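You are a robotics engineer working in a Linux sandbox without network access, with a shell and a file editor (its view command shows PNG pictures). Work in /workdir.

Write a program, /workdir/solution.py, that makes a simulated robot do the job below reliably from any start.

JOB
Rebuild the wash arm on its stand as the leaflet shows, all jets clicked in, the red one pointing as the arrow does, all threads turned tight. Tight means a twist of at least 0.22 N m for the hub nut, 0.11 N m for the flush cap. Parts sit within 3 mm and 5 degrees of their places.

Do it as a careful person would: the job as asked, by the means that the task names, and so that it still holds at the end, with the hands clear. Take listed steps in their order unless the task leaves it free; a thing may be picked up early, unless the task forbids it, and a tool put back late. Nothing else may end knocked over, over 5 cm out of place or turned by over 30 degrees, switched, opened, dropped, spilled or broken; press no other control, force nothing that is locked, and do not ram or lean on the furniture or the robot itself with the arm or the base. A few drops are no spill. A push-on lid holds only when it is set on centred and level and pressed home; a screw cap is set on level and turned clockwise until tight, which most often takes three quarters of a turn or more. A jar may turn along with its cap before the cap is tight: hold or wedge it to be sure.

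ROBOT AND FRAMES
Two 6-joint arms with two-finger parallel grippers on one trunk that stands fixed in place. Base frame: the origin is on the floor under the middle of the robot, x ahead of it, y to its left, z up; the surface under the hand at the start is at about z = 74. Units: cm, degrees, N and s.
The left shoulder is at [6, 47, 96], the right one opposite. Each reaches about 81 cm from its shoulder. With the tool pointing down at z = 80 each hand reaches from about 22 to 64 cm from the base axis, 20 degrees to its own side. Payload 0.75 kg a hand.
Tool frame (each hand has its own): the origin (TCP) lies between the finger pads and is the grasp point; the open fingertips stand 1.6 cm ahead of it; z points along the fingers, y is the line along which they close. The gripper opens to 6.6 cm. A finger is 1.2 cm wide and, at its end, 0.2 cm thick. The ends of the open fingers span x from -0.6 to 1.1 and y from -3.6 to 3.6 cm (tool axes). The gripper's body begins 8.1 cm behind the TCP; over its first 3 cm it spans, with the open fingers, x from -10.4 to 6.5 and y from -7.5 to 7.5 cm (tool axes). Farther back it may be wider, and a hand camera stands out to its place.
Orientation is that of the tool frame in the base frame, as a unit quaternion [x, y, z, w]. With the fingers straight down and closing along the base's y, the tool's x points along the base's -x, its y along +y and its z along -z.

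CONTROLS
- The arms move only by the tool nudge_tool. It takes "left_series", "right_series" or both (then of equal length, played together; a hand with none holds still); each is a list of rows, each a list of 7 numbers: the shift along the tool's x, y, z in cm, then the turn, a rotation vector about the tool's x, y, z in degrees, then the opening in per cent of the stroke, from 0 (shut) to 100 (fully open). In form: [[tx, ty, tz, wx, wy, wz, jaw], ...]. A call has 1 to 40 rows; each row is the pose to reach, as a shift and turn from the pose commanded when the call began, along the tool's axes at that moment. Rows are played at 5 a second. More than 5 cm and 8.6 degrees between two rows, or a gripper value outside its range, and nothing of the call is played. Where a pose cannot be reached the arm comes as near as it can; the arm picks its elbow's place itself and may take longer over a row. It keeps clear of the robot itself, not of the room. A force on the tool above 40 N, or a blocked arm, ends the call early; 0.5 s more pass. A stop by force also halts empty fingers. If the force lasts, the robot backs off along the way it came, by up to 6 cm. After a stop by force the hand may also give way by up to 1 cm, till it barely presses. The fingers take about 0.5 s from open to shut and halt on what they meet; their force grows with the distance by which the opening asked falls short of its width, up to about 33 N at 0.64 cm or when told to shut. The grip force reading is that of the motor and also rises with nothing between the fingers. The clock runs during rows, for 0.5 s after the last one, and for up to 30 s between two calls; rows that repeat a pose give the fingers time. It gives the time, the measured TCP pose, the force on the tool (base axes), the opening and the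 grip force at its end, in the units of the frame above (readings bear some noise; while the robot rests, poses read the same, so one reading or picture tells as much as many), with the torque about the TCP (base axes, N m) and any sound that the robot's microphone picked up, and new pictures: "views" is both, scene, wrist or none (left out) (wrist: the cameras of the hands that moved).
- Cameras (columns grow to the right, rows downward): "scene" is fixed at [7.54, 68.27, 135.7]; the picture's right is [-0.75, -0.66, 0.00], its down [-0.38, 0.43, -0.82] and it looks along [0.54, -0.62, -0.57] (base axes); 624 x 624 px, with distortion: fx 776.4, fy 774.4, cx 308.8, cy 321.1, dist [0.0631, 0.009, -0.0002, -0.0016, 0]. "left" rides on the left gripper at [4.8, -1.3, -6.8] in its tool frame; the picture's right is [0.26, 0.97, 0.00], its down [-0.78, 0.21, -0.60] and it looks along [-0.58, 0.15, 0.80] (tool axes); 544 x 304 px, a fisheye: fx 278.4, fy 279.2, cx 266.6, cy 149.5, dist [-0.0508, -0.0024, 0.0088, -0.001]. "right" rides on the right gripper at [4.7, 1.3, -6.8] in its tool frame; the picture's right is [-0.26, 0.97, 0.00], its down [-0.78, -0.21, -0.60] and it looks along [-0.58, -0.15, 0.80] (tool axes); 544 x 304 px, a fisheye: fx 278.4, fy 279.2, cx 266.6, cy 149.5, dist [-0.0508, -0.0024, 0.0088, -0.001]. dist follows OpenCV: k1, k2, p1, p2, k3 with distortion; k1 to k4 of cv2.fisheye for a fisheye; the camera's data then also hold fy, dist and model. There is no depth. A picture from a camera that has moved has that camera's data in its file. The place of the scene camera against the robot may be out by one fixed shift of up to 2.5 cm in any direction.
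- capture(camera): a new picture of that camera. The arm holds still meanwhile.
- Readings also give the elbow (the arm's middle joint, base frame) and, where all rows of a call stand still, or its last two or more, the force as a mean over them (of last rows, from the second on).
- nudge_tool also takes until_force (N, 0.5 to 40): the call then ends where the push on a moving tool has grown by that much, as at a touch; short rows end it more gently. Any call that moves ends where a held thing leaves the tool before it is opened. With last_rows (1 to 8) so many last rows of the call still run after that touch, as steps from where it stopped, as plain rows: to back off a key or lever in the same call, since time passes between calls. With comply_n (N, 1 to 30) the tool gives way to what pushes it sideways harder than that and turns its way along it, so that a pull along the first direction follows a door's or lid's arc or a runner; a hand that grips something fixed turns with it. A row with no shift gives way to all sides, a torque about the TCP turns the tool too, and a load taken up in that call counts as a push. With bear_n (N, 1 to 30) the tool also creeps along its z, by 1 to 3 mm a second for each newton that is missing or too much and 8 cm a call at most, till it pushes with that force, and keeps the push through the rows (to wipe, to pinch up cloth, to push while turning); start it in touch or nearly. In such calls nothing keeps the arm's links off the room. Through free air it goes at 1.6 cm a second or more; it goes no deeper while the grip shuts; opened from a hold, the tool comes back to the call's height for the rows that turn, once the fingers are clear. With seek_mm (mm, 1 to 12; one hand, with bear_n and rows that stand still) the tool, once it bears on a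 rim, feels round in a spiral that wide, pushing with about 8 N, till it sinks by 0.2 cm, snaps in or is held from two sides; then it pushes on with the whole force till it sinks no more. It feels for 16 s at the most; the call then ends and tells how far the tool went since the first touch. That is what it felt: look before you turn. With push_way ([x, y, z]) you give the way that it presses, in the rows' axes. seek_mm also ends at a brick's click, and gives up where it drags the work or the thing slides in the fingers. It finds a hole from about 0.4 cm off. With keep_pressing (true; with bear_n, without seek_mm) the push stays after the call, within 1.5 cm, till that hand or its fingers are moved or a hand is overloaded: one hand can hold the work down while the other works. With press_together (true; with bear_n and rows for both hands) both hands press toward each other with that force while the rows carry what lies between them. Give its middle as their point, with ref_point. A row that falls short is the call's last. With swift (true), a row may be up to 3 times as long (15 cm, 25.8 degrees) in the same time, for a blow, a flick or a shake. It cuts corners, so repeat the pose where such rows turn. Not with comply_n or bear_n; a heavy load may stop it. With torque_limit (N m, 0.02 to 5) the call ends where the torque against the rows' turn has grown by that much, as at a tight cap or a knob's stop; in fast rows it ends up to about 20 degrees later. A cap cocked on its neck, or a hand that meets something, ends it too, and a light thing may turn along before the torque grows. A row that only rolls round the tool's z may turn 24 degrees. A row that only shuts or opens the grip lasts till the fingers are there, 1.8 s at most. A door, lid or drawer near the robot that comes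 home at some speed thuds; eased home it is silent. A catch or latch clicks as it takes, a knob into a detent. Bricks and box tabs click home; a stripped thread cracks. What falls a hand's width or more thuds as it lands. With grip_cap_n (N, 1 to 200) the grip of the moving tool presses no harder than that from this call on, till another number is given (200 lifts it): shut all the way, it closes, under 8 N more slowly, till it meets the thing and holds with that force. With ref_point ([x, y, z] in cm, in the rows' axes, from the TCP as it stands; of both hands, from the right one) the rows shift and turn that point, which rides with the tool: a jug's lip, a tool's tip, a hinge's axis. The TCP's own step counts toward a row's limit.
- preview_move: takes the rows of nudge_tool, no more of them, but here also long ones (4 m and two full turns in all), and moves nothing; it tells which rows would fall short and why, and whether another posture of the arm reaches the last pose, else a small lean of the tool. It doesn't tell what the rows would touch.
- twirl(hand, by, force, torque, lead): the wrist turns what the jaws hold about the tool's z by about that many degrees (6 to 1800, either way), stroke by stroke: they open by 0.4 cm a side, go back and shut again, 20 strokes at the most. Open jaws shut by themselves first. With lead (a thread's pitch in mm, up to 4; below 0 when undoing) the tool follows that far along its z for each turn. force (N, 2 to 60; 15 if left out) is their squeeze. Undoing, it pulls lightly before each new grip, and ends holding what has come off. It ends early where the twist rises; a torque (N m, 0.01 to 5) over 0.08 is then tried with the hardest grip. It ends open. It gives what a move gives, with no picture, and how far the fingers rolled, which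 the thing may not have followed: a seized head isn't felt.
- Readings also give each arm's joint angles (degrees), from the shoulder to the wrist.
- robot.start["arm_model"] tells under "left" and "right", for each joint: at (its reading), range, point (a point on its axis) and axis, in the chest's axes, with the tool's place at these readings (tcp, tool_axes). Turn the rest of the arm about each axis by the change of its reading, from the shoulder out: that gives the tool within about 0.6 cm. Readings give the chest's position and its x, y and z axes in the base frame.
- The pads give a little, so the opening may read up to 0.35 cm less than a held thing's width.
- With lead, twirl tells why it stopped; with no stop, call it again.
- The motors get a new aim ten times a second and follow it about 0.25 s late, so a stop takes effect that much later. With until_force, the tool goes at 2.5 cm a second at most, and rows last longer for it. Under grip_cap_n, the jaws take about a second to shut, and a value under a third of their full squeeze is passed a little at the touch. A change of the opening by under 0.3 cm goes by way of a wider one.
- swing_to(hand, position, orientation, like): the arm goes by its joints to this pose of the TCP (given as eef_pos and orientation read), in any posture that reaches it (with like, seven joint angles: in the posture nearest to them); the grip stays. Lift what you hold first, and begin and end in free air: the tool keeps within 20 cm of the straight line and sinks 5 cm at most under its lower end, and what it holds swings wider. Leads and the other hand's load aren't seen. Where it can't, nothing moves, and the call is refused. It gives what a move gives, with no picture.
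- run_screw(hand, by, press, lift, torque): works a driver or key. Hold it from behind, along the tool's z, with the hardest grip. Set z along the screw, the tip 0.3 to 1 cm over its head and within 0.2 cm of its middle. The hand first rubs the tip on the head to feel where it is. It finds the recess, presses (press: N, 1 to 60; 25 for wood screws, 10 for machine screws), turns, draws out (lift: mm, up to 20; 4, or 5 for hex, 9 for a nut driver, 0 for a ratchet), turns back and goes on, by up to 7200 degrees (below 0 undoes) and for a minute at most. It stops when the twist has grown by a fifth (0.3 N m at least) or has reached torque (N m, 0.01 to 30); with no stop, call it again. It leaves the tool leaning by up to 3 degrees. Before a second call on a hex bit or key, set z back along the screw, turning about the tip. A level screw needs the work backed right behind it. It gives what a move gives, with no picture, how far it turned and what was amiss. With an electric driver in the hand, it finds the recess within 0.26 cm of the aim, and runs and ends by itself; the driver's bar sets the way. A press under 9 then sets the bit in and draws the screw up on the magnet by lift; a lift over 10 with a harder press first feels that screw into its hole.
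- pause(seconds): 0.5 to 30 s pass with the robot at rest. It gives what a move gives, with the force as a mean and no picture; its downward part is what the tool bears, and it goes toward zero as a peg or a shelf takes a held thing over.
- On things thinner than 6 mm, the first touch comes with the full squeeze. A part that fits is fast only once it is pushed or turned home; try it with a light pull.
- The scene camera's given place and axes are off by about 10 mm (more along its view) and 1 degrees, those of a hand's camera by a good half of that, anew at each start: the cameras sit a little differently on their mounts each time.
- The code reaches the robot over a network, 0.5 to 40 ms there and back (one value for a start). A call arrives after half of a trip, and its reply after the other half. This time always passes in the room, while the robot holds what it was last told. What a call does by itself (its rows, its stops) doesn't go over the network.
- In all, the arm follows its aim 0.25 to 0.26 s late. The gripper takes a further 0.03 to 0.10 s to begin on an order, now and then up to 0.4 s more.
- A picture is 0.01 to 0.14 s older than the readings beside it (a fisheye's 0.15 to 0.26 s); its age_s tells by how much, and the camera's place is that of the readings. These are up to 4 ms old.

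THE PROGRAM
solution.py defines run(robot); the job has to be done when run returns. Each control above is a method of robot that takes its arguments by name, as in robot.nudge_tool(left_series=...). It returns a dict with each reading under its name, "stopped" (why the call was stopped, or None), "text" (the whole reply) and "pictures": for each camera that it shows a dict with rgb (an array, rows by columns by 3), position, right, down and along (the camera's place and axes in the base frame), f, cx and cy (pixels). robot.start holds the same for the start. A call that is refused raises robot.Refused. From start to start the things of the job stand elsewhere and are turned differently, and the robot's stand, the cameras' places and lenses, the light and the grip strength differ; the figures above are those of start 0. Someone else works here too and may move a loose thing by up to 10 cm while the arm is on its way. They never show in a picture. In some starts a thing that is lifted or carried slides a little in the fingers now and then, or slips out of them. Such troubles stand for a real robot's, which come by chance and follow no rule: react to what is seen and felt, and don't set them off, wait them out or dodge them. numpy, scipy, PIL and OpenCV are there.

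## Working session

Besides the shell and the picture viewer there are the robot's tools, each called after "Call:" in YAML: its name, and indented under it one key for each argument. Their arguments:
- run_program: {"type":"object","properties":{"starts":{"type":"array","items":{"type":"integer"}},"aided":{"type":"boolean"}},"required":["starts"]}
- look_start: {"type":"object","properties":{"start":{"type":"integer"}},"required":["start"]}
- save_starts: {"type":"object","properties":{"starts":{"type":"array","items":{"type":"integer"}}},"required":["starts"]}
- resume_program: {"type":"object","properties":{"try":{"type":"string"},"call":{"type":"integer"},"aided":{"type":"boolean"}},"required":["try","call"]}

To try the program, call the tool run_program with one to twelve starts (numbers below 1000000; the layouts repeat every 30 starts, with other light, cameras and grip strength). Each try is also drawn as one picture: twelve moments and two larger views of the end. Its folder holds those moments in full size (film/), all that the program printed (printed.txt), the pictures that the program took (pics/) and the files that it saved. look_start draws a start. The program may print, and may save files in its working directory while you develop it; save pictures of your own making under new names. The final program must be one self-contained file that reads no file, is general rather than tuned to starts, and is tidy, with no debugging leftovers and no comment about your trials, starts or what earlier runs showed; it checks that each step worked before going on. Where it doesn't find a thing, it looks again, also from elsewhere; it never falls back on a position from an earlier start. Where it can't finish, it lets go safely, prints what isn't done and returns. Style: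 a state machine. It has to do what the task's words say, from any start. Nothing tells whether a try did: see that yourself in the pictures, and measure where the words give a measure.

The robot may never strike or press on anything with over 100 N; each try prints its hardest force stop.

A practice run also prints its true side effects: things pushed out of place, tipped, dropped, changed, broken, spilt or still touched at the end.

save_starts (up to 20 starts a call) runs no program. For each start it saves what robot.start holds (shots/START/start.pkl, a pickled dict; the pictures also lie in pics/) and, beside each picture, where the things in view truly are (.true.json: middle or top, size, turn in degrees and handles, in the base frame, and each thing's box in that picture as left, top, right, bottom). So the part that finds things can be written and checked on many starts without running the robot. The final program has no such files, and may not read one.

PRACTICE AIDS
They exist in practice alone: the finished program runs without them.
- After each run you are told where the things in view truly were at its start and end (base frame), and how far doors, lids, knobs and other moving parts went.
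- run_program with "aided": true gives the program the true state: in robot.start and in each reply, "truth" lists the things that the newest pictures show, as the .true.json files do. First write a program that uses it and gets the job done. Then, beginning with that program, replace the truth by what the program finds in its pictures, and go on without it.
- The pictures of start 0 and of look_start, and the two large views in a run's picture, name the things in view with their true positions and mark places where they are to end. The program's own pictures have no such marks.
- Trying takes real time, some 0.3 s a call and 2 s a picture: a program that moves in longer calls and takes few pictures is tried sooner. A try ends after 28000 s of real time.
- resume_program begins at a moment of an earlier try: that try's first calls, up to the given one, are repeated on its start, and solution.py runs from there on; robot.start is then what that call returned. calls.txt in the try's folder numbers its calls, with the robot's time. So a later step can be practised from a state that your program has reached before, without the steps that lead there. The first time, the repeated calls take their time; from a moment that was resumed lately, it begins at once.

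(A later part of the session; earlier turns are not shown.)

```bash
cd /workdir && cat src/a_base.py src/b_camera.py src/c_arm.py
```

```text
"""Rebuilds the wash arm on its stand, in the order of the leaflet.

The hand cameras survey the counter, and the same pictures calibrate both arms. Things are
located by fitting the outlines of their shapes to the edges in the pictures. A state machine
then brings the stand within reach and fits one part after the other. Units: cm, degrees, N, s.
"""
import itertools
import math
from collections import namedtuple

import cv2
import numpy as np
from scipy import ndimage
from scipy.linalg import block_diag
from scipy.spatial import cKDTree
from scipy.spatial.transform import Rotation

# ---------------------------------------------------------------- geometry

X, Y, Z = np.eye(3)
TABLE = 74.0
DOWN = np.diag([-1.0, 1.0, -1.0])


class Trouble(Exception):
    """A step has not worked; the state machine looks again and retries."""


def norm(v):
    return float(np.linalg.norm(v))


def turn(vector):
    """Rotation matrix of a rotation vector."""
    return cv2.Rodrigues(np.radians(np.asarray(vector, float)))[0]


def turn_of(matrix):
    """Rotation vector of a rotation matrix."""
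    return np.degrees(cv2.Rodrigues(np.ascontiguousarray(matrix))[0].ravel())


def wrap(angle):
    return (angle + 180.0) % 360.0 - 180.0


def heading(v):
    return math.degrees(math.atan2(v[1], v[0]))


def angle_between(a, b):
    return math.degrees(math.acos(min(1.0, max(-1.0, float(a @ b)))))


def swing(a, b):
    """The shortest rotation that takes the direction a to the direction b."""
    axis = np.cross(a, b)
    return turn(axis / max(norm(axis), 1e-9) * angle_between(a, b))


class Pose:
    """A frame: its origin p and its axes, the columns of R."""

    def __init__(self, p=(0, 0, 0), R=None):
        self.p = np.array(p, float)
        self.R = np.eye(3) if R is None else R

    def __matmul__(self, other):
        return Pose(self.p + self.R @ other.p, self.R @ other.R)

    def __add__(self, shift):
        return Pose(self.p + shift, self.R)

    def inverse(self):
        return Pose(-self.p @ self.R, self.R.T)

    def place(self, points):
        return np.asarray(points) @ self.R.T + self.p

    def local(self, points):
        return (np.asarray(points) - self.p) @ self.R

    def turned(self, R, about):
        return Pose(about + R @ (self.p - about), R @ self.R)

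    @property
    def yaw(self):
        return heading(self.R[:, 0])

    @property
    def tilt(self):
        return angle_between(self.R[:, 2], Z)


def flat(x, y, yaw=0.0, z=TABLE):
    return Pose((x, y, z), turn(Z * yaw))


# ---------------------------------------------------------------- arm model

SIGN = {"left": 1.0, "right": -1.0}
UPPER_ARM, FOREARM, HAND = np.array([5.955, 0.0, 30.0]), 30.0, 19.97
JOINT_AXES = (Z, Y, Y, Z, Y, Z)
JOINT_LOW = np.array([-170.0, -95.0, 22.0, -100.0, 18.0, -168.0])
JOINT_HIGH = np.array([170.0, 68.0, 160.0, 100.0, 118.0, 168.0])
STIFFNESS = np.array([43.0, 265.0, 227.0, 10.0, 37.0, 10.0])    # N m per radian
REST_OFFSET = np.array([0.0, -0.9, 0.0, 0.0, -0.4, 0.0])        # command less reading, mid-friction
SLIDING_BAND = np.array([0.07, 0.9, 0.3, 0.05, 0.1, 0.1])
STICKING_BAND = np.array([0.3, 1.3, 1.0, 0.5, 0.7, 0.5])
RUN_UP = np.array([0.6, 2.6, 1.6, 1.0, 1.2, 1.0])
STROKE = 6.6

# An arm's errors: joint zeros, joint flex, place of the shoulder, place of the camera.
ZERO, FLEX, BASE_TURN, BASE_SHIFT, EYE_SHIFT, EYE_TURN = (
    slice(0, 6), slice(6, 10), slice(10, 13), slice(13, 16), slice(16, 19), slice(19, 22))
ERROR_SPREAD = np.array([1, 0.6, 0.6, 3, 2, 3] + [0.05, 0.1, 0.4, 0.5] + [0.35] * 3 + [0.4] * 3
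                        + [0.55] * 3 + [0.4] * 3)


def shoulder(side):
    return np.array([6.0, 47.0 * SIGN[side], 96.0])


def forward(side, q):
    """The tool's pose, and a point and the direction of each joint's axis."""
    p, R, points, axes = shoulder(side), np.eye(3), [], []
    for angle, axis, link in zip(q, JOINT_AXES, (0 * Z, UPPER_ARM, FOREARM * Z, 0 * Z, 0 * Z, HAND * Z)):
        R = R @ turn(axis * angle)
        points.append(p)
        axes.append(R @ axis)
        p = p + R @ link
    return Pose(p, R), np.array(points), np.array(axes)


def backward(side, tool):
    """Joint angles for a tool pose; the arm is stretched out where the pose is too far."""
    wrist = tool.p - tool.R[:, 2] * HAND - shoulder(side)
    upper, offset = norm(UPPER_ARM), math.atan2(UPPER_ARM[0], UPPER_ARM[2])
    cosine = min(1.0, max(-1.0, (wrist @ wrist - upper ** 2 - FOREARM ** 2) / (2 * upper * FOREARM)))
    bend = math.acos(cosine)
    lean = (math.atan2(math.hypot(wrist[0], wrist[1]), wrist[2])
            - math.atan2(FOREARM * math.sin(bend), upper + FOREARM * cosine))
    M = (turn(Z * heading(wrist)) @ turn(Y * math.degrees(lean + bend))).T @ tool.R
    return np.degrees([math.atan2(wrist[1], wrist[0]), lean - offset, bend + offset,
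                       math.atan2(M[1, 2], M[0, 2]), math.acos(min(1.0, M[2, 2])),
                       math.atan2(M[2, 1], -M[2, 0])])


def weight_torques(side, q):
    """Torques of the links' weight on the shoulder, the elbow and the first two wrist joints."""
    tool, points, axes = forward(side, q)
    centres = np.array([points[1:3].mean(0), points[2:4].mean(0), points[4] + tool.R[:, 2] * 7])
    loads = np.array([[0.8, 0.7, 0.9], [0, 0.7, 0.9], [0, 0, 0.9], [0, 0, 0.9]]) * 0.098
    levers = loads @ centres - loads.sum(1)[:, None] * points[1:5]
    return levers[:, 0] * axes[1:5, 1] - levers[:, 1] * axes[1:5, 0]


def camera_mount(side, errors=None):
    """The hand camera in the tool's frame."""
    s = -SIGN[side]
    u, _, v = np.linalg.svd([[-0.2555 * s, -0.776, -0.5767], [0.9668, -0.205 * s, -0.1523 * s],
                             [0.0, -0.5965, 0.8026]])
    mount = Pose((4.79, 1.25 * s, -6.79), u @ v)
    if errors is None:
        return mount
    return Pose(mount.p + errors[EYE_SHIFT], turn(errors[EYE_TURN]) @ mount.R)


def true_tool(side, errors, q):
    """Where the tool really is at these joint readings."""
    q = q + errors[ZERO] + np.r_[0, errors[FLEX] * weight_torques(side, q), 0]
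    return forward(side, q)[0].turned(turn(errors[BASE_TURN]), shoulder(side)) + errors[BASE_SHIFT]


# ---------------------------------------------------------------- fingers and pictures

FINGERTIP, PAD_MIDDLE = 1.57, 0.35
# Sections of a finger: distance behind the tip, from x, to x, from y, to y (beyond half the opening).
FINGER = np.array([(0.0, -0.10, 0.87, 0.00, 0.17), (4.2, -1.55, 1.75, 0.42, 1.98),
                   (5.1, -1.90, 2.10, 0.45, 3.55), (6.5, -2.00, 2.10, 0.50, 3.80),
                   (9.7, -2.00, 2.00, 0.00, 3.00)])


def finger_corners(width, sign, behind):
    """The four corners of a finger's sections, in the tool's frame."""
    x0, x1, y0, y1 = (np.interp(behind, FINGER[:, 0], FINGER[:, k]) for k in range(1, 5))
    z = FINGERTIP - np.asarray(behind, float)
    return np.stack([np.stack([x, sign * (width / 2 + y), z], -1) for x in (x0, x1) for y in (y0, y1)], -2)


class Lens:
    """A fisheye lens."""

    def __init__(self, picture):
        self.f = np.array([picture["f"], picture["fy"]])
        self.centre = np.array([picture["cx"], picture["cy"]])
        self.series = np.r_[picture["dist"][3::-1], 1.0]

    def pixels(self, points):
        r = np.hypot(points[..., 0], points[..., 1]) + 1e-12
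        t = np.arctan2(r, points[..., 2])
        t2, (a, b, c, d, _) = t * t, self.series
        scale = t * (1 + t2 * (d + t2 * (c + t2 * (b + t2 * a)))) / r
        return points[..., :2] * scale[..., None] * self.f + self.centre

    def rays(self, pixels):
        xy = (np.asarray(pixels, float) - self.centre) / self.f
        r = np.hypot(xy[..., 0], xy[..., 1]) + 1e-12
        t = r
        for _ in range(8):
            t = r / np.polyval(self.series, t * t)
        return np.concatenate([xy * (np.sin(t) / r)[..., None], np.cos(t)[..., None]], -1)


def fill_hull(mask, pixels, value=1):
    hull = cv2.convexHull(np.round(np.clip(pixels, -2000, 2000) * 8).astype(np.int32))
    cv2.fillConvexPoly(mask, hull, value, cv2.LINE_8, 3)


def grow(mask, by):
    disc = cv2.getStructuringElement(cv2.MORPH_ELLIPSE, (2 * by + 1, 2 * by + 1))
    return cv2.dilate(mask.astype(np.uint8), disc) > 0


def sample(image, pixels, how=cv2.INTER_LINEAR):
    """The image's values at an array of pixels of shape (rows, columns, 2)."""
    return cv2.remap(image, pixels.astype(np.float32), None, how, borderMode=cv2.BORDER_REPLICATE)


def within(mask, pixels):
    """Whether each pixel lies on the mask; those off the picture don't."""
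    u = np.round(pixels).astype(int)
    on = (u >= 0).all(-1) & (u[..., 0] < mask.shape[1]) & (u[..., 1] < mask.shape[0])
    u[~on] = 0
    return on & mask[u[..., 1], u[..., 0]]


def ramp(values, low, high):
    return np.clip((values - low) / (high - low), 0, 1)


# A colour's direction in the plane of (red - green, green - blue), and the strengths between which it sets in.
COLOURS = {"blue": (-0.45, -0.89, 0.28, 0.37), "navy": (-0.45, -0.89, 0.08, 0.14), "green": (-0.83, 0.55, 0.15, 0.3),
           "red": (1.0, 0.02, 0.18, 0.34), "yellow": (0.32, 0.95, 0.18, 0.36)}


class View:
    """A hand camera's picture, with the joint readings that it was taken at."""

    def __init__(self, arm, picture):
        self.arm, self.width, self.lens = arm, arm.width, Lens(picture)
        self.rgb, self.masks = picture["rgb"].astype(np.float32), {}
        u, _, v = np.linalg.svd(np.array([picture["right"], picture["down"], picture["along"]]).T)
        self.q = backward(arm.side, Pose(picture["position"], u @ v) @ camera_mount(arm.side).inverse())
        self.refresh()

    def camera(self, errors):
        return true_tool(self.arm.side, errors, self.q) @ camera_mount(self.arm.side, errors)

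    def refresh(self):
        """Works out the camera's pose and the free part of the picture from the arm's calibration."""
        mount = camera_mount(self.arm.side, self.arm.errors)
        self.tool = true_tool(self.arm.side, self.arm.errors, self.q)
        self.eye = self.tool @ mount
        fingers = np.zeros(self.rgb.shape[:2], np.uint8)
        for sign in (1, -1):
            corners = finger_corners(self.width, sign, np.arange(0, 9.7, 0.6))
            corners = np.concatenate([corners, (corners[:, :2] + corners[:, 2:]) / 2], 1)
            sections = self.lens.pixels(mount.local(corners))
            for a, b in zip(sections, sections[1:]):
                fill_hull(fingers, np.r_[a, b])
        rows, columns = np.indices(fingers.shape)
        radius = np.hypot(columns - self.lens.centre[0], rows - self.lens.centre[1]) / self.lens.f[0]
        self.free = ~grow(fingers, 3) & (radius < 0.96)
        self.free[:3] = self.free[-3:] = self.free[:, :3] = self.free[:, -3:] = False

    def pixels(self, points):
        return self.lens.pixels(self.eye.local(points))

    def rays(self, pixels):
        return self.lens.rays(pixels) @ self.eye.R.T

    def sees(self, points):
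        return within(self.free, self.pixels(points))

    def slopes(self):
        """How the camera shifts and turns with each of the arm's errors."""
        moved = [self.camera(self.arm.errors + 0.01 * e) for e in np.eye(len(ERROR_SPREAD))]
        return np.array([np.r_[m.p - self.eye.p, turn_of(m.R @ self.eye.R.T)] for m in moved]).T / 0.01

    def mask(self, colour):
        """How surely each pixel has this colour, from 0 to 1."""
        if colour not in self.masks:
            self.masks[colour] = (self.darkness() if colour == "dark" else self.tint(colour)).astype(np.float32)
        return self.masks[colour]

    def tint(self, colour):
        some = self.rgb[::6, ::6].reshape(-1, 3)
        grey = some[(some.min(1) > 60) & (some.max(1) < 220) & (np.ptp(some, axis=1) < 0.2 * some.max(1))]
        cast = np.median(np.vstack([grey / grey.mean(1)[:, None], np.ones((30, 3))]), 0)
        r, g, b = cv2.split(cv2.GaussianBlur(self.rgb, (0, 0), 0.6) / cast.astype(np.float32))
        level = np.maximum(np.maximum(r, g), b) + 10
        u, v, low, high = COLOURS[colour]
        along, across = (u * (r - g) + v * (g - b)) / level, (v * (r - g) - u * (g - b)) / level
        return ramp(along, low, high) * (abs(across) < 0.05 + 0.35 * along)

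    def darkness(self):
        """Small patches that are much darker than what lies round them, and have no colour."""
        smooth = cv2.GaussianBlur(self.rgb, (0, 0), 0.6)
        level = smooth.max(2)
        size = int(4.0 * self.lens.f[0] / max(self.eye.p[2] - TABLE - 2, 8)) | 1
        ground = cv2.morphologyEx(level, cv2.MORPH_CLOSE, np.ones((size, size), np.uint8))
        ground = np.minimum(np.maximum(ground, 80), 170)
        return ramp(1 - level / ground, 0.15, 0.35) * (level - smooth.min(2) < 8 + 0.15 * level)


# ---------------------------------------------------------------- arm control

TRAVEL_HEIGHT = TABLE + 15.0


def downward(yaw, pitch=0.0, roll=0.0):
    """Fingers down, the camera looking toward yaw; with pitch the fingers lean that way too."""
    return turn(Z * yaw) @ turn(-Y * pitch) @ turn(X * roll) @ DOWN


def way_out(tool):
    """The direction nearest to straight up that doesn't move the fingers sideways."""
    up = Z - tool.R[:, 1] * tool.R[2, 1]
    return up / norm(up)


class Arm:
    """One arm, moved in the calibrated frame, with its joints' friction allowed for."""

    def __init__(self, robot, side):
        self.robot, self.side = robot, side
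        self.errors = np.zeros(len(ERROR_SPREAD))
        self.expected, self.sureness = self.errors.copy(), np.diag(ERROR_SPREAD ** -2.0)
        self.offset = REST_OFFSET.copy()
        self.heard = ""
        self.read(robot.start)
        self.command = self.q.copy()
        self.opening = self.width

    def read(self, reply):
        def value(name):
            return reply[f"{self.side}_{name}"]
        self.q = backward(self.side, Pose(value("eef_pos"), Rotation.from_quat(value("orientation")).as_matrix()))
        self.width = value("gripper_width")
        self.twist = value("wrist_torque")[2]
        self.heard += "".join(line for line in reply["text"].splitlines() if line.startswith("heard"))

    @property
    def tool(self):
        return true_tool(self.side, self.errors, self.q)

    def distance(self, point):
        return norm((point - shoulder(self.side))[:2])

    def bearing(self, point):
        return heading(point - shoulder(self.side))

    def joints(self, tool):
        """The readings at which the tool really has this pose."""
        return self.corrected(tool, backward(self.side, tool))

    def corrected(self, tool, ideal):
        q = ideal - self.errors[ZERO]
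        for _ in range(2):
            q = q + wrap(ideal - backward(self.side, true_tool(self.side, self.errors, q)))
        return q

    def leeway(self, tool):
        """How far the joints are from their limits at this pose; below 0 it is out of reach."""
        q = backward(self.side, tool) - self.errors[ZERO]
        return float(np.minimum(q - JOINT_LOW, JOINT_HIGH - q).min())

    def play(self, commands, opening=None, **options):
        """Sends joint commands as rows. Gives the reason for a stop, if there was one."""
        if opening is not None:
            self.opening = opening
        jaw = min(100.0, 100.0 * self.opening / STROKE)
        path = [self.command]
        for q in commands:
            a, b = forward(self.side, path[-1])[0], forward(self.side, q)[0]
            rows = 1 + int(max(norm(a.p - b.p) / 4.5, norm(turn_of(a.R.T @ b.R)) / 8.1))
            path += list(np.linspace(path[-1], q, rows + 1)[1:])
        while len(path) > 1:
            origin = forward(self.side, path[0])[0].inverse()
            steps = [origin @ forward(self.side, q)[0] for q in path[1:41]]
            rows = [[round(float(v), 4) for v in (*s.p, *turn_of(s.R), jaw)] for s in steps]
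            reply = self.robot.nudge_tool(**{f"{self.side}_series": rows}, **options)
            path = path[len(rows):]
            self.command = path[0]
            self.read(reply)
            if reply["stopped"] or "out of reach" in reply["text"]:
                self.command = self.q.copy()
                return reply["stopped"] or "out of reach"
        return None

    def run(self, commands, opening=None):
        stopped = self.play(commands, opening)
        if stopped:
            raise Trouble(f"the {self.side} arm was stopped: {stopped}")

    def resync(self):
        """In free air the command lies within the joints' friction of the readings."""
        self.command = self.q + REST_OFFSET + np.clip(self.command - self.q - REST_OFFSET, -STICKING_BAND, STICKING_BAND)
        self.offset = (self.offset + REST_OFFSET) / 2

    def follow(self, path, opening=None, relax=True):
        """Goes through joint readings, leading each joint by its friction."""
        commands, last = [], self.q
        for q in path:
            commands.append(q + self.offset + SLIDING_BAND * np.clip((q - last) / 0.05, -1, 1))
            last = q
        self.run(commands + [commands[-1]] * 2 + [last + self.offset] * relax, opening)

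    def line(self, start, goal, step):
        """Readings along a straight line of the TCP, the wrist's joints turning evenly."""
        a, b = backward(self.side, start), backward(self.side, goal)
        rows = 1 + int(max(norm(goal.p - start.p) / step, abs(b - a).max() / 6.5))
        return [self.joints(Pose(start.p + (goal.p - start.p) * t, forward(self.side, a + (b - a) * t)[0].R))
                for t in np.arange(1, rows + 1) / rows]

    def go(self, *goals, opening=None, step=3.0):
        path, start = [], self.tool
        for goal in goals:
            path += self.line(start, goal, step)
            start = goal
        self.follow(path, opening)

    def reachable(self, tool):
        """The pose, drawn toward the shoulder as far as the arm's length demands."""
        inward = -turn(Z * self.bearing(tool.p))[:, 0]
        while backward(self.side, tool)[2] < JOINT_LOW[2] + 3:
            tool = tool + inward * 0.3
        return tool

    def travel(self, goal, opening=None, height=TRAVEL_HEIGHT):
        """Goes up, across and down to a pose in free air."""
        start = self.tool
        over = [self.reachable(t + Z * max(0.0, height - t.p[2])) for t in (start, goal)]
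        self.go(*over, goal, opening=opening, step=4.0)
        self.resync()

    def descent(self, goal):
        """The readings at a pose, and the way that each joint turns as the tool sinks there."""
        q = self.joints(goal)
        way = np.where(self.joints(goal + -0.5 * Z) - q < -0.02, -1.0, 1.0)
        return q, way, [q + self.offset + way * (SLIDING_BAND - RUN_UP * k) for k in (1, 1, 0.5, 0.2)]

    def land(self, goal, tolerance=0.08, tries=4):
        """Comes down exactly on a pose: each try has the same run-up and corrects the last one's error."""
        for attempt in range(tries):
            q, way, run_up = self.descent(goal)
            self.run(run_up + [q + self.offset + way * SLIDING_BAND] * 2)
            self.offset = self.offset + np.clip(q - self.q, -1, 1) * (0.6 if attempt else 0.9)
            miss = goal.p - self.tool.p
            if norm(miss[:2]) < tolerance and abs(miss[2]) < 1.8 * tolerance:
                break

    def sink(self, start, goal):
        """Goes on down from where it has landed; where it meets something, it leans on it lightly."""
        lead = self.offset + self.descent(start)[1] * SLIDING_BAND
        shares = np.r_[np.linspace(0, 1, 3 + int(norm(goal.p - start.p) / 0.3))[1:], 1, 1]
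        self.run([self.joints(Pose(start.p + (goal.p - start.p) * t, goal.R)) + lead for t in shares])

    def pushing(self, q, force):
        """The command under which the tool pushes with a force at these readings."""
        tool, points, axes = forward(self.side, q)
        bend = np.degrees(np.cross(axes, tool.p - points) @ force / 100 / STIFFNESS)
        return q + self.offset + bend + np.clip(bend / 0.1, -1, 1) * SLIDING_BAND

    def press(self, force, rows=3):
        self.run([self.pushing(self.q, -force * Z)] * rows)

    def withdraw(self, rise=4.0):
        """Draws the fingers up, away from what lies between them."""
        self.go(self.reachable(self.tool + way_out(self.tool) * rise), step=1.0)
        self.resync()

    def grip(self, opening):
        self.run([self.command] * 3, opening)

    def look(self):
        self.read(self.robot.pause(seconds=0.5))
        return View(self, self.robot.capture(camera=self.side)["pictures"][self.side])

    def park(self):
        home = Pose((28, 50 * SIGN[self.side], TABLE + 23), DOWN)
        if norm(self.tool.p - home.p) > 4:
            self.travel(home, STROKE, TRAVEL_HEIGHT + 3)
```

```bash
cd /workdir && cat src/d_shapes.py src/e_fit.py
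```

```text
# ---------------------------------------------------------------- shapes of the things

def circle(count, start=0.0):
    a = start + (np.arange(count) + 0.5) * 2 * np.pi / count
    return np.c_[np.cos(a), np.sin(a), 0 * a]


def spaced(a, b, step):
    """Points on the line from a to b, each in the middle of its share."""
    count = max(2, int(round(norm(np.subtract(b, a)) / step)))
    return np.linspace(a, b, 2 * count + 1)[1::2]


class Shape:
    """A solid in a frame of its own, within the box from low to high.

    outline(eye) gives points on the edges that show from there, their tangents, their outward
    directions and their weights: 1 on the silhouette, CREASE on an edge between two visible faces.
    """

    CREASE = 0.5

    def crossing(self, points, eye):
        """Which lines of sight cross the box, and from what depth to what depth."""
        points, eye = self.frame.local(points), self.frame.local(eye)
        way = (eye - points) / np.linalg.norm(eye - points, axis=1)[:, None] + 1e-9
        a, b = (self.low - points) / way, (self.high - points) / way
        near, far = np.maximum(np.minimum(a, b).max(1), 0.06), np.maximum(a, b).min(1)
        return near < far, points + way * near[:, None], points + way * far[:, None]

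    def hides(self, points, eye):
        hit, near, far = self.crossing(points, eye)
        if hit.any():
            hit[hit] = self.inside(np.linspace(near[hit], far[hit], 14)).any(0)
        return hit


class Block(Shape):
    """A box; its edges are used up to the given distance from the corners."""

    def __init__(self, low, high, rounded=0.0):
        self.frame = Pose()
        self.corners = np.array([np.minimum(low, high), np.maximum(low, high)], float)
        self.low, self.high = self.corners[0] + 0.04, self.corners[1] - 0.04
        self.hulls = [np.array([[self.corners[i, 0], self.corners[j, 1], self.corners[k, 2]]
                                for i, j, k in np.ndindex(2, 2, 2)])]
        edges = []
        for axis, i, j in np.ndindex(2 if rounded else 3, 2, 2):
            along, first, second = np.roll(np.eye(3), -axis, 0)
            base = self.corners[i] * first + self.corners[j] * second
            ends = base + self.corners * along + np.outer([rounded, -rounded], along)
            edges += [(p, along, first * (2 * i - 1), second * (2 * j - 1))
                      for p in spaced(*ends, 0.35 + norm(ends[1] - ends[0]) / 40)]
        self.points, self.tangents, self.first, self.second = np.array(edges).transpose(1, 0, 2)
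        x, y, z = (np.linspace(a, b, 2 + int((b - a) / 0.45)) for a, b in self.corners.T)
        self.cloud = np.r_[np.stack(np.meshgrid(x, y, z[-1]), -1).reshape(-1, 3), self.hulls[0]]

    def hides(self, points, eye):
        return self.crossing(points, eye)[0]

    def outline(self, eye):
        a, b = (((eye - self.points) * face).sum(1) > 0 for face in (self.first, self.second))
        return self.points, self.tangents, self.first + self.second, (a ^ b) + self.CREASE * (a & b)


class Lathe(Shape):
    """A solid of revolution; its profile (r, z) runs counter-clockwise round its section."""

    CELL = 0.02

    def __init__(self, profile, at=(0, 0, 0), axis=Z):
        self.frame, self.profile = Pose(at, swing(Z, axis)), np.array(profile, float)
        radius, height = self.profile.max(0)
        self.low, self.high = np.array([-radius, -radius, 0]), np.array([radius, radius, height])
        self.count = int(12 + 12 * radius)
        self.steps = np.roll(self.profile, -1, 0) - self.profile
        self.normals = self.steps[:, ::-1] * [1, -1] / np.linalg.norm(self.steps, axis=1)[:, None]
        section = np.zeros((int(height / self.CELL) + 12, int(radius / self.CELL) + 6), np.uint8)
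        cv2.fillPoly(section, [np.round(self.profile / self.CELL).astype(np.int32) + [0, 5]], 1)
        self.section = cv2.erode(section, np.ones((5, 5), np.uint8)) > 0
        walls = [(a, a + step) for a, step in zip(self.profile, self.steps) if step[1] > 0]
        self.hulls = [self.frame.place(np.vstack([circle(20) * r + Z * z for r, z in wall])) for wall in walls]
        self.cloud = self.frame.place(np.vstack([circle(int(4 + 16 * r)) * r + Z * z for a, b in walls
                                                 for r, z in np.linspace(a, b, 2 + int((b - a)[1] / 0.45))]))
        self.flanks = np.array([(*p, *step, *n) for a, step, n in zip(self.profile, self.steps, self.normals)
                                if n[0] > 0.1 and norm(step) > 0.25 for p in spaced(a, a + step, 0.25)]
                               ).reshape(-1, 6)

    def inside(self, points):
        rows = np.clip(points[..., 2] / self.CELL + 5.5, 0, self.section.shape[0] - 1)
        columns = np.minimum(np.hypot(points[..., 0], points[..., 1]) / self.CELL + 0.5, self.section.shape[1] - 1)
        return self.section[rows.astype(int), columns.astype(int)]

    def outline(self, eye):
        eye = self.frame.local(eye)
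        reach, toward = math.hypot(eye[0], eye[1]) + 1e-9, math.atan2(eye[1], eye[0])
        out = circle(self.count, toward)

        def revolve(rz):
            return rz[:, 0, None, None] * out + rz[:, 1, None, None] * Z
        before = np.roll(self.normals, 1, 0)
        rims, first, second = revolve(self.profile), revolve(before), revolve(self.normals)
        a, b = (((eye - rims) * face).sum(-1) > 0 for face in (first, second))
        sharp = ((before * self.normals).sum(1) < 0.5)[:, None]
        weights = ((a ^ b) + self.CREASE * (a & b & sharp)) * (self.profile[:, :1] > 0)
        parts = [(rims.reshape(-1, 3), np.tile(out[:, [1, 0, 2]] * [-1, 1, 0], (len(rims), 1)),
                  (first + second).reshape(-1, 3), weights.ravel())]
        r, z, dr, dz, nr, nz = self.flanks.T[:, :, None]
        cosine = (r - nz * (eye[2] - z) / nr) / reach
        for sign in (1, -1):
            angle = toward + sign * np.arccos(np.clip(cosine, -1, 1))
            u = np.cos(angle) * X + np.sin(angle) * Y
            parts.append((u * r + Z * z, u * dr + Z * dz, u * nr + Z * nz, 1.0 * (abs(cosine[:, 0]) < 1)))
        points, tangents, outward, weights = (np.concatenate(column) for column in zip(*parts))
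        return self.frame.place(points), tangents @ self.frame.R.T, outward @ self.frame.R.T, weights


class Mouth(Shape):
    """The rim of a round hole in a face that looks up."""

    def __init__(self, at, radius):
        self.at, self.radius, self.hulls, self.cloud = np.array(at, float), radius, [], np.zeros((0, 3))

    def hides(self, points, eye):
        return np.zeros(len(points), bool)

    def outline(self, eye):
        out = circle(20)
        return self.at + out * self.radius, np.cross(Z, out), out, np.full(len(out), 1.0 * (eye[2] > self.at[2]))


class Kind(Shape):
    """A sort of thing: its shapes, with the origin in the middle of its underside, and its colour."""

    def __init__(self, name, colour, *shapes):
        self.name, self.colour, self.shapes, self.frame = name, colour, shapes, Pose()
        self.cloud = np.vstack([shape.cloud for shape in shapes])
        self.low, self.high = self.cloud.min(0), self.cloud.max(0)
        self.height, self.radius = self.high[2], shapes[0].high[0]
        self.middle = Z * self.height / 2

    def hides(self, points, eye):
        hit = self.crossing(points, eye)[0]
        if hit.any():
            hit[hit] = np.any([shape.hides(points[hit], eye) for shape in self.shapes], 0)
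        return hit

    def outline(self, eye):
        columns = [np.concatenate(column) for column in zip(*[shape.outline(eye) for shape in self.shapes])]
        shown = columns[3] > 0
        shown[shown] = ~self.hides(columns[0][shown], eye)
        return [column[shown] for column in columns]


def tube(inner, outer, height, at=(0, 0, 0), axis=Z):
    return Lathe([(inner, 0), (outer, 0), (outer, height), (inner, height)], at, axis)


BAR_TOP, HUB_TOP, STUD_TOP, STUD_X, HOLE_X = 1.73, 2.72, 3.3, 14.32, (-10.5, -7.5, -4.5, 4.5, 7.5, 10.5)
ARROW = np.array([12.1, 0.0, BAR_TOP])
PLATE_TOP, COLLAR_TOP, CRADLE_TOP, LUG_TOP, SPINDLE_TOP = 0.92, 3.09, 3.98, 4.94, 9.13
BOARD_TOP, STEM = 0.63, 0.77

JET = Kind("spray jet", "blue",
           Lathe([(0, 0), (0.4, 0), (0.4, STEM), (0.77, STEM), (0.77, 2.01), (0.38, 2.74), (0, 2.74)]))
DRIVE_JET = Kind("drive jet", "red",
                 Lathe([(0, 0), (0.4, 0), (0.4, STEM), (0.77, STEM), (0.77, 2.06), (0.39, 2.36), (0, 2.36)]),
                 tube(0, 0.3, 1.62, Z * 1.87, turn(X * 70) @ Z))
CAP = Kind("flush cap", "dark", Lathe([(0, 0), (1.31, 0), (1.31, 1.56), (1.19, 2.05), (0, 2.05)]))
NUT = Kind("hub nut", "yellow", Lathe([(0, 0), (1.62, 0), (1.62, 1.67), (1.57, 1.91), (0, 1.91)]))
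WASHER = Kind("thrust washer", "yellow", tube(0.6, 1.52, 0.73))
BUSH = Kind("bearing bush", None,
            Lathe([(0.48, 0), (1.58, 0), (1.58, 0.82), (0.78, 0.82), (0.78, 2.91), (0.48, 2.91)]))
WASH_ARM = Kind("wash arm", None,
                tube(0.82, 2.17, HUB_TOP),
                *[Block((s * 1.4, -1.6, 0), (s * 16, 1.6, BAR_TOP)) for s in (1, -1)],
                *[tube(0, 0.55, STUD_TOP - BAR_TOP, (s * STUD_X, 0, BAR_TOP)) for s in (1, -1)],
                *[Mouth((x, 0, BAR_TOP), 0.45) for x in HOLE_X])
STAND = Kind("stand", "navy",
             Block((-10.98, -4.46, 0), (10.98, 4.46, PLATE_TOP)),
             tube(0, 1.96, COLLAR_TOP - PLATE_TOP, Z * PLATE_TOP),
             tube(0, 0.46, SPINDLE_TOP - COLLAR_TOP, Z * COLLAR_TOP),
             *[Block((s * 8.46, -2.28, PLATE_TOP), (s * 9.59, 2.28, CRADLE_TOP)) for s in (1, -1)],
             *[Block((s * 8.46, t * 1.73, CRADLE_TOP), (s * 9.59, t * 2.28, LUG_TOP))
               for s in (1, -1) for t in (1, -1)])
ARM_BOARD = Kind("arm board", "green",
                 Block((-16.5, -9, 0), (16.5, 9, BOARD_TOP), 1.5),
                 *[Block((s * 8.57, -7.97, BOARD_TOP), (s * 9.43, -2.05, 1.16)) for s in (1, -1)])
JET_BOARD = Kind("jet board", None,
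                 Block((-10.5, -9, 0), (10.5, 9, BOARD_TOP), 1.5),
                 *[tube(0.5, 0.86, 1.06, (x, y, BOARD_TOP)) for x in (-7, -1.5) for y in (-5.5, 0, 5.5)])
BOARDS = (ARM_BOARD, JET_BOARD)
PARTS = (JET, DRIVE_JET, CAP, NUT, WASHER, BUSH)


# ---------------------------------------------------------------- fitting shapes to pictures

# How far a thing may be from where it is thought to be: shifts along, and turns about, three axes.
LOOSE = (1.0, 1.0, 1.0, 20.0, 20.0, 20.0)
LEVEL = (1.0, 1.0, 0.01, 0.05, 0.05, 20.0)
VIEW_SLACK = np.array([0.02, 0.02, 0.02, 0.05, 0.05, 0.05])

Edges = namedtuple("Edges", "view thing points pixels normals weights")


class Thing:
    """A thing of some kind at its pose."""

    def __init__(self, kind, pose, spread=LOOSE):
        self.kind, self.pose = kind, pose
        self.expect(spread)

    def expect(self, spread, axes=np.eye(3), pivot=None):
        """Takes the present pose as the expected one for the fits to come."""
        self.expected, self.pivot = self.pose, self.kind.middle if pivot is None else pivot
        scale = np.kron(np.eye(2), axes.T) / np.array(spread)[:, None]
        self.sureness = scale.T @ scale

    @property
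    def middle(self):
        return self.pose.place(self.kind.middle)

    @property
    def axis(self):
        return self.pose.R[:, 2]

    @property
    def cloud(self):
        return self.pose.place(self.kind.cloud)

    def departure(self):
        return np.r_[self.pose.place(self.pivot) - self.expected.place(self.pivot),
                     turn_of(self.pose.R @ self.expected.R.T)]

    def move(self, step):
        self.pose = self.pose.turned(turn(step[3:]), self.pose.place(self.pivot)) + step[:3]

    def hides(self, points, eye):
        return self.kind.hides(self.pose.local(points), self.pose.local(eye))

    def shows_in(self, view):
        return view.sees(self.pose.place(self.kind.cloud[::len(self.kind.cloud) // 20])).any()

    def trace(self, view, scene=()):
        """The outline that the view should show, where no finger or other thing hides it."""
        points, tangents, outward, weights = self.kind.outline(self.pose.local(view.eye.p))
        world = self.pose.place([points, points + 0.01 * tangents, points + 0.01 * outward])
        pixels, ahead, outside = view.pixels(world)
        normals = (ahead - pixels)[:, ::-1] * [1, -1]
        normals /= np.linalg.norm(normals, axis=1)[:, None] + 1e-12
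        normals *= np.where((normals * (outside - pixels)).sum(1) < 0, -1, 1)[:, None]
        shown = within(view.free, pixels)
        for other in scene:
            if other is not self and shown.any():
                shown[shown] = ~other.hides(world[0][shown], view.eye.p)
        return Edges(view, self, points[shown], pixels[shown], normals[shown], weights[shown])


def search(image, pixels, normals, reach, sign=0):
    """The offset along each normal of a clear edge nearby, and how clear it is, from 0 to 1.

    In a picture any change of colour counts; in a mask only a fall (sign -1) or a rise (1).
    """
    offsets = np.arange(-reach - 1, reach + 1.01, 0.5)
    profile = sample(image, pixels[:, None] + offsets[:, None] * normals[:, None], cv2.INTER_CUBIC)
    change, offsets = profile[:, 2:] - profile[:, :-2], offsets[1:-1]
    if sign:
        strength = clear = np.maximum(sign * change, 0)
    else:
        strength = np.linalg.norm(change, axis=2)
        clear = strength / np.sqrt(abs(profile[:, 1:-1].mean(2)) + 10) / 6
    left, middle, right = strength[:, :-2], strength[:, 1:-1], strength[:, 2:]
    clear = clear[:, 1:-1] ** 2 / (clear[:, 1:-1] ** 2 + 0.05) * (middle >= np.maximum(left, right))
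    best = np.arange(len(pixels)), (clear * np.exp(-0.5 * (offsets[1:-1] / reach) ** 2)).argmax(1)
    peak = (left[best] - right[best]) / np.minimum(left[best] - 2 * middle[best] + right[best], -1e-6)
    return offsets[best[1] + 1] + 0.25 * np.clip(peak, -1, 1), clear[best]


def measure(edges, reach, by_colour=False):
    """Moves a traced outline on to the edges of the picture, or to those of the thing's colour."""
    if by_colour:
        image, sign, weights = edges.view.mask(edges.thing.kind.colour), -1, 1.0 * (edges.weights == 1)
    else:
        image, sign, weights = edges.view.rgb, 0, edges.weights
    offsets, clear = search(image, edges.pixels, edges.normals, reach, sign)
    return edges._replace(pixels=edges.pixels + offsets[:, None] * edges.normals, weights=weights * clear)


def misfit(edges, eye):
    """How many pixels each point is off its edge, the points, and how the misfit grows as they move."""
    world = edges.thing.pose.place(edges.points)
    moved = edges.view.lens.pixels(eye.local(world + 0.001 * np.vstack([0 * X, X, Y, Z])[:, None]))
    off = ((moved - edges.pixels) * edges.normals).sum(2)
    return off[0], world, (off[1:] - off[0]).T / 0.001


def rigid(slope, lever):
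    """From slopes per point to slopes per shift and turn of the whole."""
    return np.c_[slope, np.radians(np.cross(lever, slope))]


def robust(weights, off, noise):
    return weights / (noise ** 2 + off ** 2 / 2)


def settle(thing, found, noise):
    """Moves a thing so that it fits the edges found."""
    for _ in range(3):
        H, g = thing.sureness.copy(), thing.sureness @ thing.departure()
        for edges in found:
            off, world, slope = misfit(edges, edges.view.eye)
            J = rigid(slope, world - thing.pose.place(thing.pivot))
            weighted = J.T * robust(edges.weights, off, noise)
            H, g = H + weighted @ J, g + weighted @ off
        thing.move(-np.linalg.solve(H, g))


def traces(thing, views, scene=()):
    found = [thing.trace(view, scene) for view in views if thing.shows_in(view)]
    return [edges for edges in found if len(edges.points) > 3]


def fit(thing, views, reaches=(4, 2.5, 1.5), scene=(), by_colour=False):
    """Refines a thing's pose, seeking its edges ever nearer to where they should be."""
    for reach in reaches:
        settle(thing, [measure(edges, reach, by_colour) for edges in traces(thing, views, scene)], 0.2 + reach / 4)
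    return thing


def support(thing, views, scene=()):
    """The share of a thing's outline that the pictures bear out; with little in view it is low."""
    borne, total = 0.0, 8.0
    for edges in traces(thing, views, scene):
        offsets, clear = search(edges.view.rgb, edges.pixels, edges.normals, 2.0)
        borne += edges.weights @ (clear * np.exp(-0.5 * (offsets / 0.8) ** 2))
        total += edges.weights.sum()
    return borne / total


def adjust(found, noise):
    """Solves for the arms' errors together with the poses of the things that the edges belong to."""
    views = list(dict.fromkeys(edges.view for edges in found))
    arms = list(dict.fromkeys(view.arm for view in views))
    things = list(dict.fromkeys(edges.thing for edges in found))
    sizes = [len(ERROR_SPREAD)] * len(arms) + [6] * (len(views) + len(things))
    at = dict(zip(arms + views + things, np.split(np.arange(sum(sizes)), np.cumsum(sizes))))
    slopes, slack = {view: view.slopes() for view in views}, {view: np.zeros(6) for view in views}
    for _ in range(4):
        priors = ([(arm.sureness, arm.errors - arm.expected) for arm in arms]
                  + [(np.diag(VIEW_SLACK ** -2.0), slack[view]) for view in views]
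                  + [(thing.sureness, thing.departure()) for thing in things])
        H, g = block_diag(*[S for S, _ in priors]), np.concatenate([S @ off for S, off in priors])
        eyes = {view: view.camera(view.arm.errors) for view in views}
        for edges in found:
            view, thing = edges.view, edges.thing
            eye = Pose(eyes[view].p + slack[view][:3], turn(slack[view][3:]) @ eyes[view].R)
            off, world, slope = misfit(edges, eye)
            by_view = -rigid(slope, world - eye.p)
            J = np.c_[by_view @ slopes[view], by_view, rigid(slope, world - thing.pose.place(thing.pivot))]
            weighted, k = J.T * robust(edges.weights, off, noise), np.r_[at[view.arm], at[view], at[thing]]
            H[np.ix_(k, k)] += weighted @ J
            g[k] += weighted @ off
        step = -np.linalg.solve(H, g)
        for arm in arms:
            arm.errors = arm.errors + step[at[arm]]
        for view in views:
            slack[view] += step[at[view]]
        for thing in things:
            thing.move(step[at[thing]])


def calibrate(things, views, reaches, by_colour=False):
    """Refines the arms' errors and the things' poses together."""
    for reach in reaches:
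        adjust([measure(edges, reach, by_colour) for thing in things for edges in traces(thing, views, things)],
               0.4 + reach / 4)
        for view in views:
            view.refresh()


# ---------------------------------------------------------------- first calibration

def finger_edges(view, mount):
    """Points on the clear edges of the fingers' ends, with their normals in the picture."""
    points, normals = [], []
    for sign in (1, -1):
        corners = finger_corners(view.width, sign, np.linspace(0.25, 2.6, 10))
        tip = finger_corners(view.width, sign, 0.0)
        lines = [corners[:, 3]]
        if sign * mount.p[1] < view.width / 2 - 0.9:
            lines += [corners[:, 0], np.linspace(tip[0], tip[2], 7)[1:-1]]
        inside = view.lens.pixels(mount.local(corners[4].mean(0)))
        for line in lines:
            pixels = view.lens.pixels(mount.local(line))
            across = np.gradient(pixels, axis=0)[:, ::-1] * [1, -1]
            points.append(line)
            normals.append(across / np.linalg.norm(across, axis=1)[:, None] * np.sign(((pixels - inside) * across).sum()))
    return np.vstack(points), np.vstack(normals)


def calibrate_mount(arm, views):
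    """Finds the camera's place on the hand from the outline of the fingers."""
    mount, lens = camera_mount(arm.side), views[0].lens
    wide = [view for view in views if view.width > STROKE - 0.3]
    mean = cv2.GaussianBlur(np.mean([np.minimum(view.rgb.mean(2), 110) for view in wide], 0), (0, 0), 3.5)
    points, normals = finger_edges(wide[0], mount)
    shifts = (np.array(list(np.ndindex(25, 25, 25))) - 12) * 0.15
    pixels = lens.pixels(mount.local(points - shifts[:, None]))
    rise = sample(mean, pixels + 3 * normals) - sample(mean, pixels - 3 * normals)
    arm.errors[EYE_SHIFT] = shifts[np.minimum(rise, 35).sum(1).argmax()]
    own = slice(EYE_SHIFT.start, EYE_TURN.stop)
    for reach in (8, 5, 3, 2, 2):
        mount, H = camera_mount(arm.side, arm.errors), np.diag(ERROR_SPREAD[own] ** -2.0)
        g = H @ arm.errors[own]
        for view in views:
            points, normals = finger_edges(view, mount)
            pixels = lens.pixels(mount.local(points))
            offsets, clear = search(view.rgb.mean(2) / 100, pixels, normals, reach, 1)
            slope = ((lens.pixels(mount.local(points + 0.001 * np.eye(3)[:, None])) - pixels) * normals).sum(2).T / 0.001
            J = -rigid(slope, points - mount.p)
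            weighted = J.T * robust(clear, offsets, 0.2 + reach / 4) / (len(wide) if view in wide else 2)
            H, g = H + weighted @ J, g - weighted @ offsets
        arm.errors[own] -= np.linalg.solve(H, g)
    arm.expected[own], arm.sureness[own, own] = arm.errors[own], H
    for view in views:
        view.refresh()


def spots(view):
    """The colour and the pixel of each whole patch that has the size of a small part on the counter."""
    found = []
    for colour, least, most in (("blue", 1.2, 4.5), ("red", 0.4, 4.5), ("yellow", 4.5, 13.0), ("dark", 4.0, 9.0)):
        mask = (view.mask(colour) > 0.5) & view.free
        for contour in cv2.findContours(mask.astype(np.uint8), cv2.RETR_EXTERNAL, cv2.CHAIN_APPROX_NONE)[0]:
            m = cv2.moments(cv2.convexHull(contour))
            if m["m00"] < 25 or not view.free[contour[:, 0, 1] + [[-1], [1], [0], [0]],
                                              contour[:, 0, 0] + [[0], [0], [-1], [1]]].all():
                continue
            pixel = np.array([m["m10"], m["m01"]]) / m["m00"]
            down = -view.rays(pixel)[2]
            area = m["m00"] * ((view.eye.p[2] - TABLE - 1.3) / max(down, 0.1) / view.lens.f[0]) ** 2
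            if least < area < most and down > 0.5:
                found.append((colour, pixel))
    return found


def calibrate_roughly(views):
    """Finds the errors of the arms that bring each part's patches in all pictures to one place."""
    arms, count = list(dict.fromkeys(view.arm for view in views)), len(ERROR_SPREAD)
    seen = [(view, colour, pixel) for view in views for colour, pixel in spots(view)]
    pairs = np.array([(i, j) for i, a in enumerate(seen) for j, b in enumerate(seen[:i])
                      if a[1] == b[1] and a[0] is not b[0]]).reshape(-1, 2)
    sureness = block_diag(*[arm.sureness for arm in arms])

    def on_counter():
        """Each patch's place on the counter, and how that shifts with the errors."""
        places, slopes = np.zeros((len(seen), 2)), np.zeros((len(seen), 2, len(sureness)))
        moves = {view: view.slopes() for view in views}
        for k, (view, _, pixel) in enumerate(seen):
            ray = view.rays(pixel)
            way = ray * (TABLE + 1.3 - view.eye.p[2]) / ray[2]
            first = count * arms.index(view.arm)
            places[k] = (view.eye.p + way)[:2]
            slopes[k, :, first:first + count] = rigid(np.c_[np.eye(2), -ray[:2] / ray[2]], way) @ moves[view]
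        return places[pairs[:, 0]] - places[pairs[:, 1]], slopes[pairs[:, 0]] - slopes[pairs[:, 1]]

    def agreement(gaps, width):
        return np.exp(-0.5 * (gaps ** 2).sum(-1) / width ** 2)

    def descend(step, widths):
        off = np.concatenate([arm.errors - arm.expected for arm in arms])
        for width in widths:
            weights = np.repeat(agreement(gaps + slopes @ step, width), 2) / 2 / max(width, 0.4) ** 2
            J = slopes.reshape(-1, len(step))
            step = -np.linalg.solve(sureness + (J.T * weights) @ J, sureness @ off + (J.T * weights) @ gaps.ravel())
        return agreement(gaps + slopes @ step, 0.6).sum() - 0.1 * (off + step) @ sureness @ (off + step), step

    def apply(step):
        for k, arm in enumerate(arms):
            arm.errors = arm.errors + step[k * count:(k + 1) * count]
        for view in views:
            view.refresh()

    gaps, slopes = on_counter()
    draws = np.random.default_rng(0).multivariate_normal(np.zeros(len(sureness)), np.linalg.inv(sureness), 60)
    apply(max((descend(draw, np.geomspace(2.5, 0.5, 12)) for draw in draws), key=lambda result: result[0])[1])
    gaps, slopes = on_counter()
    apply(descend(np.zeros(len(sureness)), np.geomspace(0.8, 0.4, 6))[1])
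```

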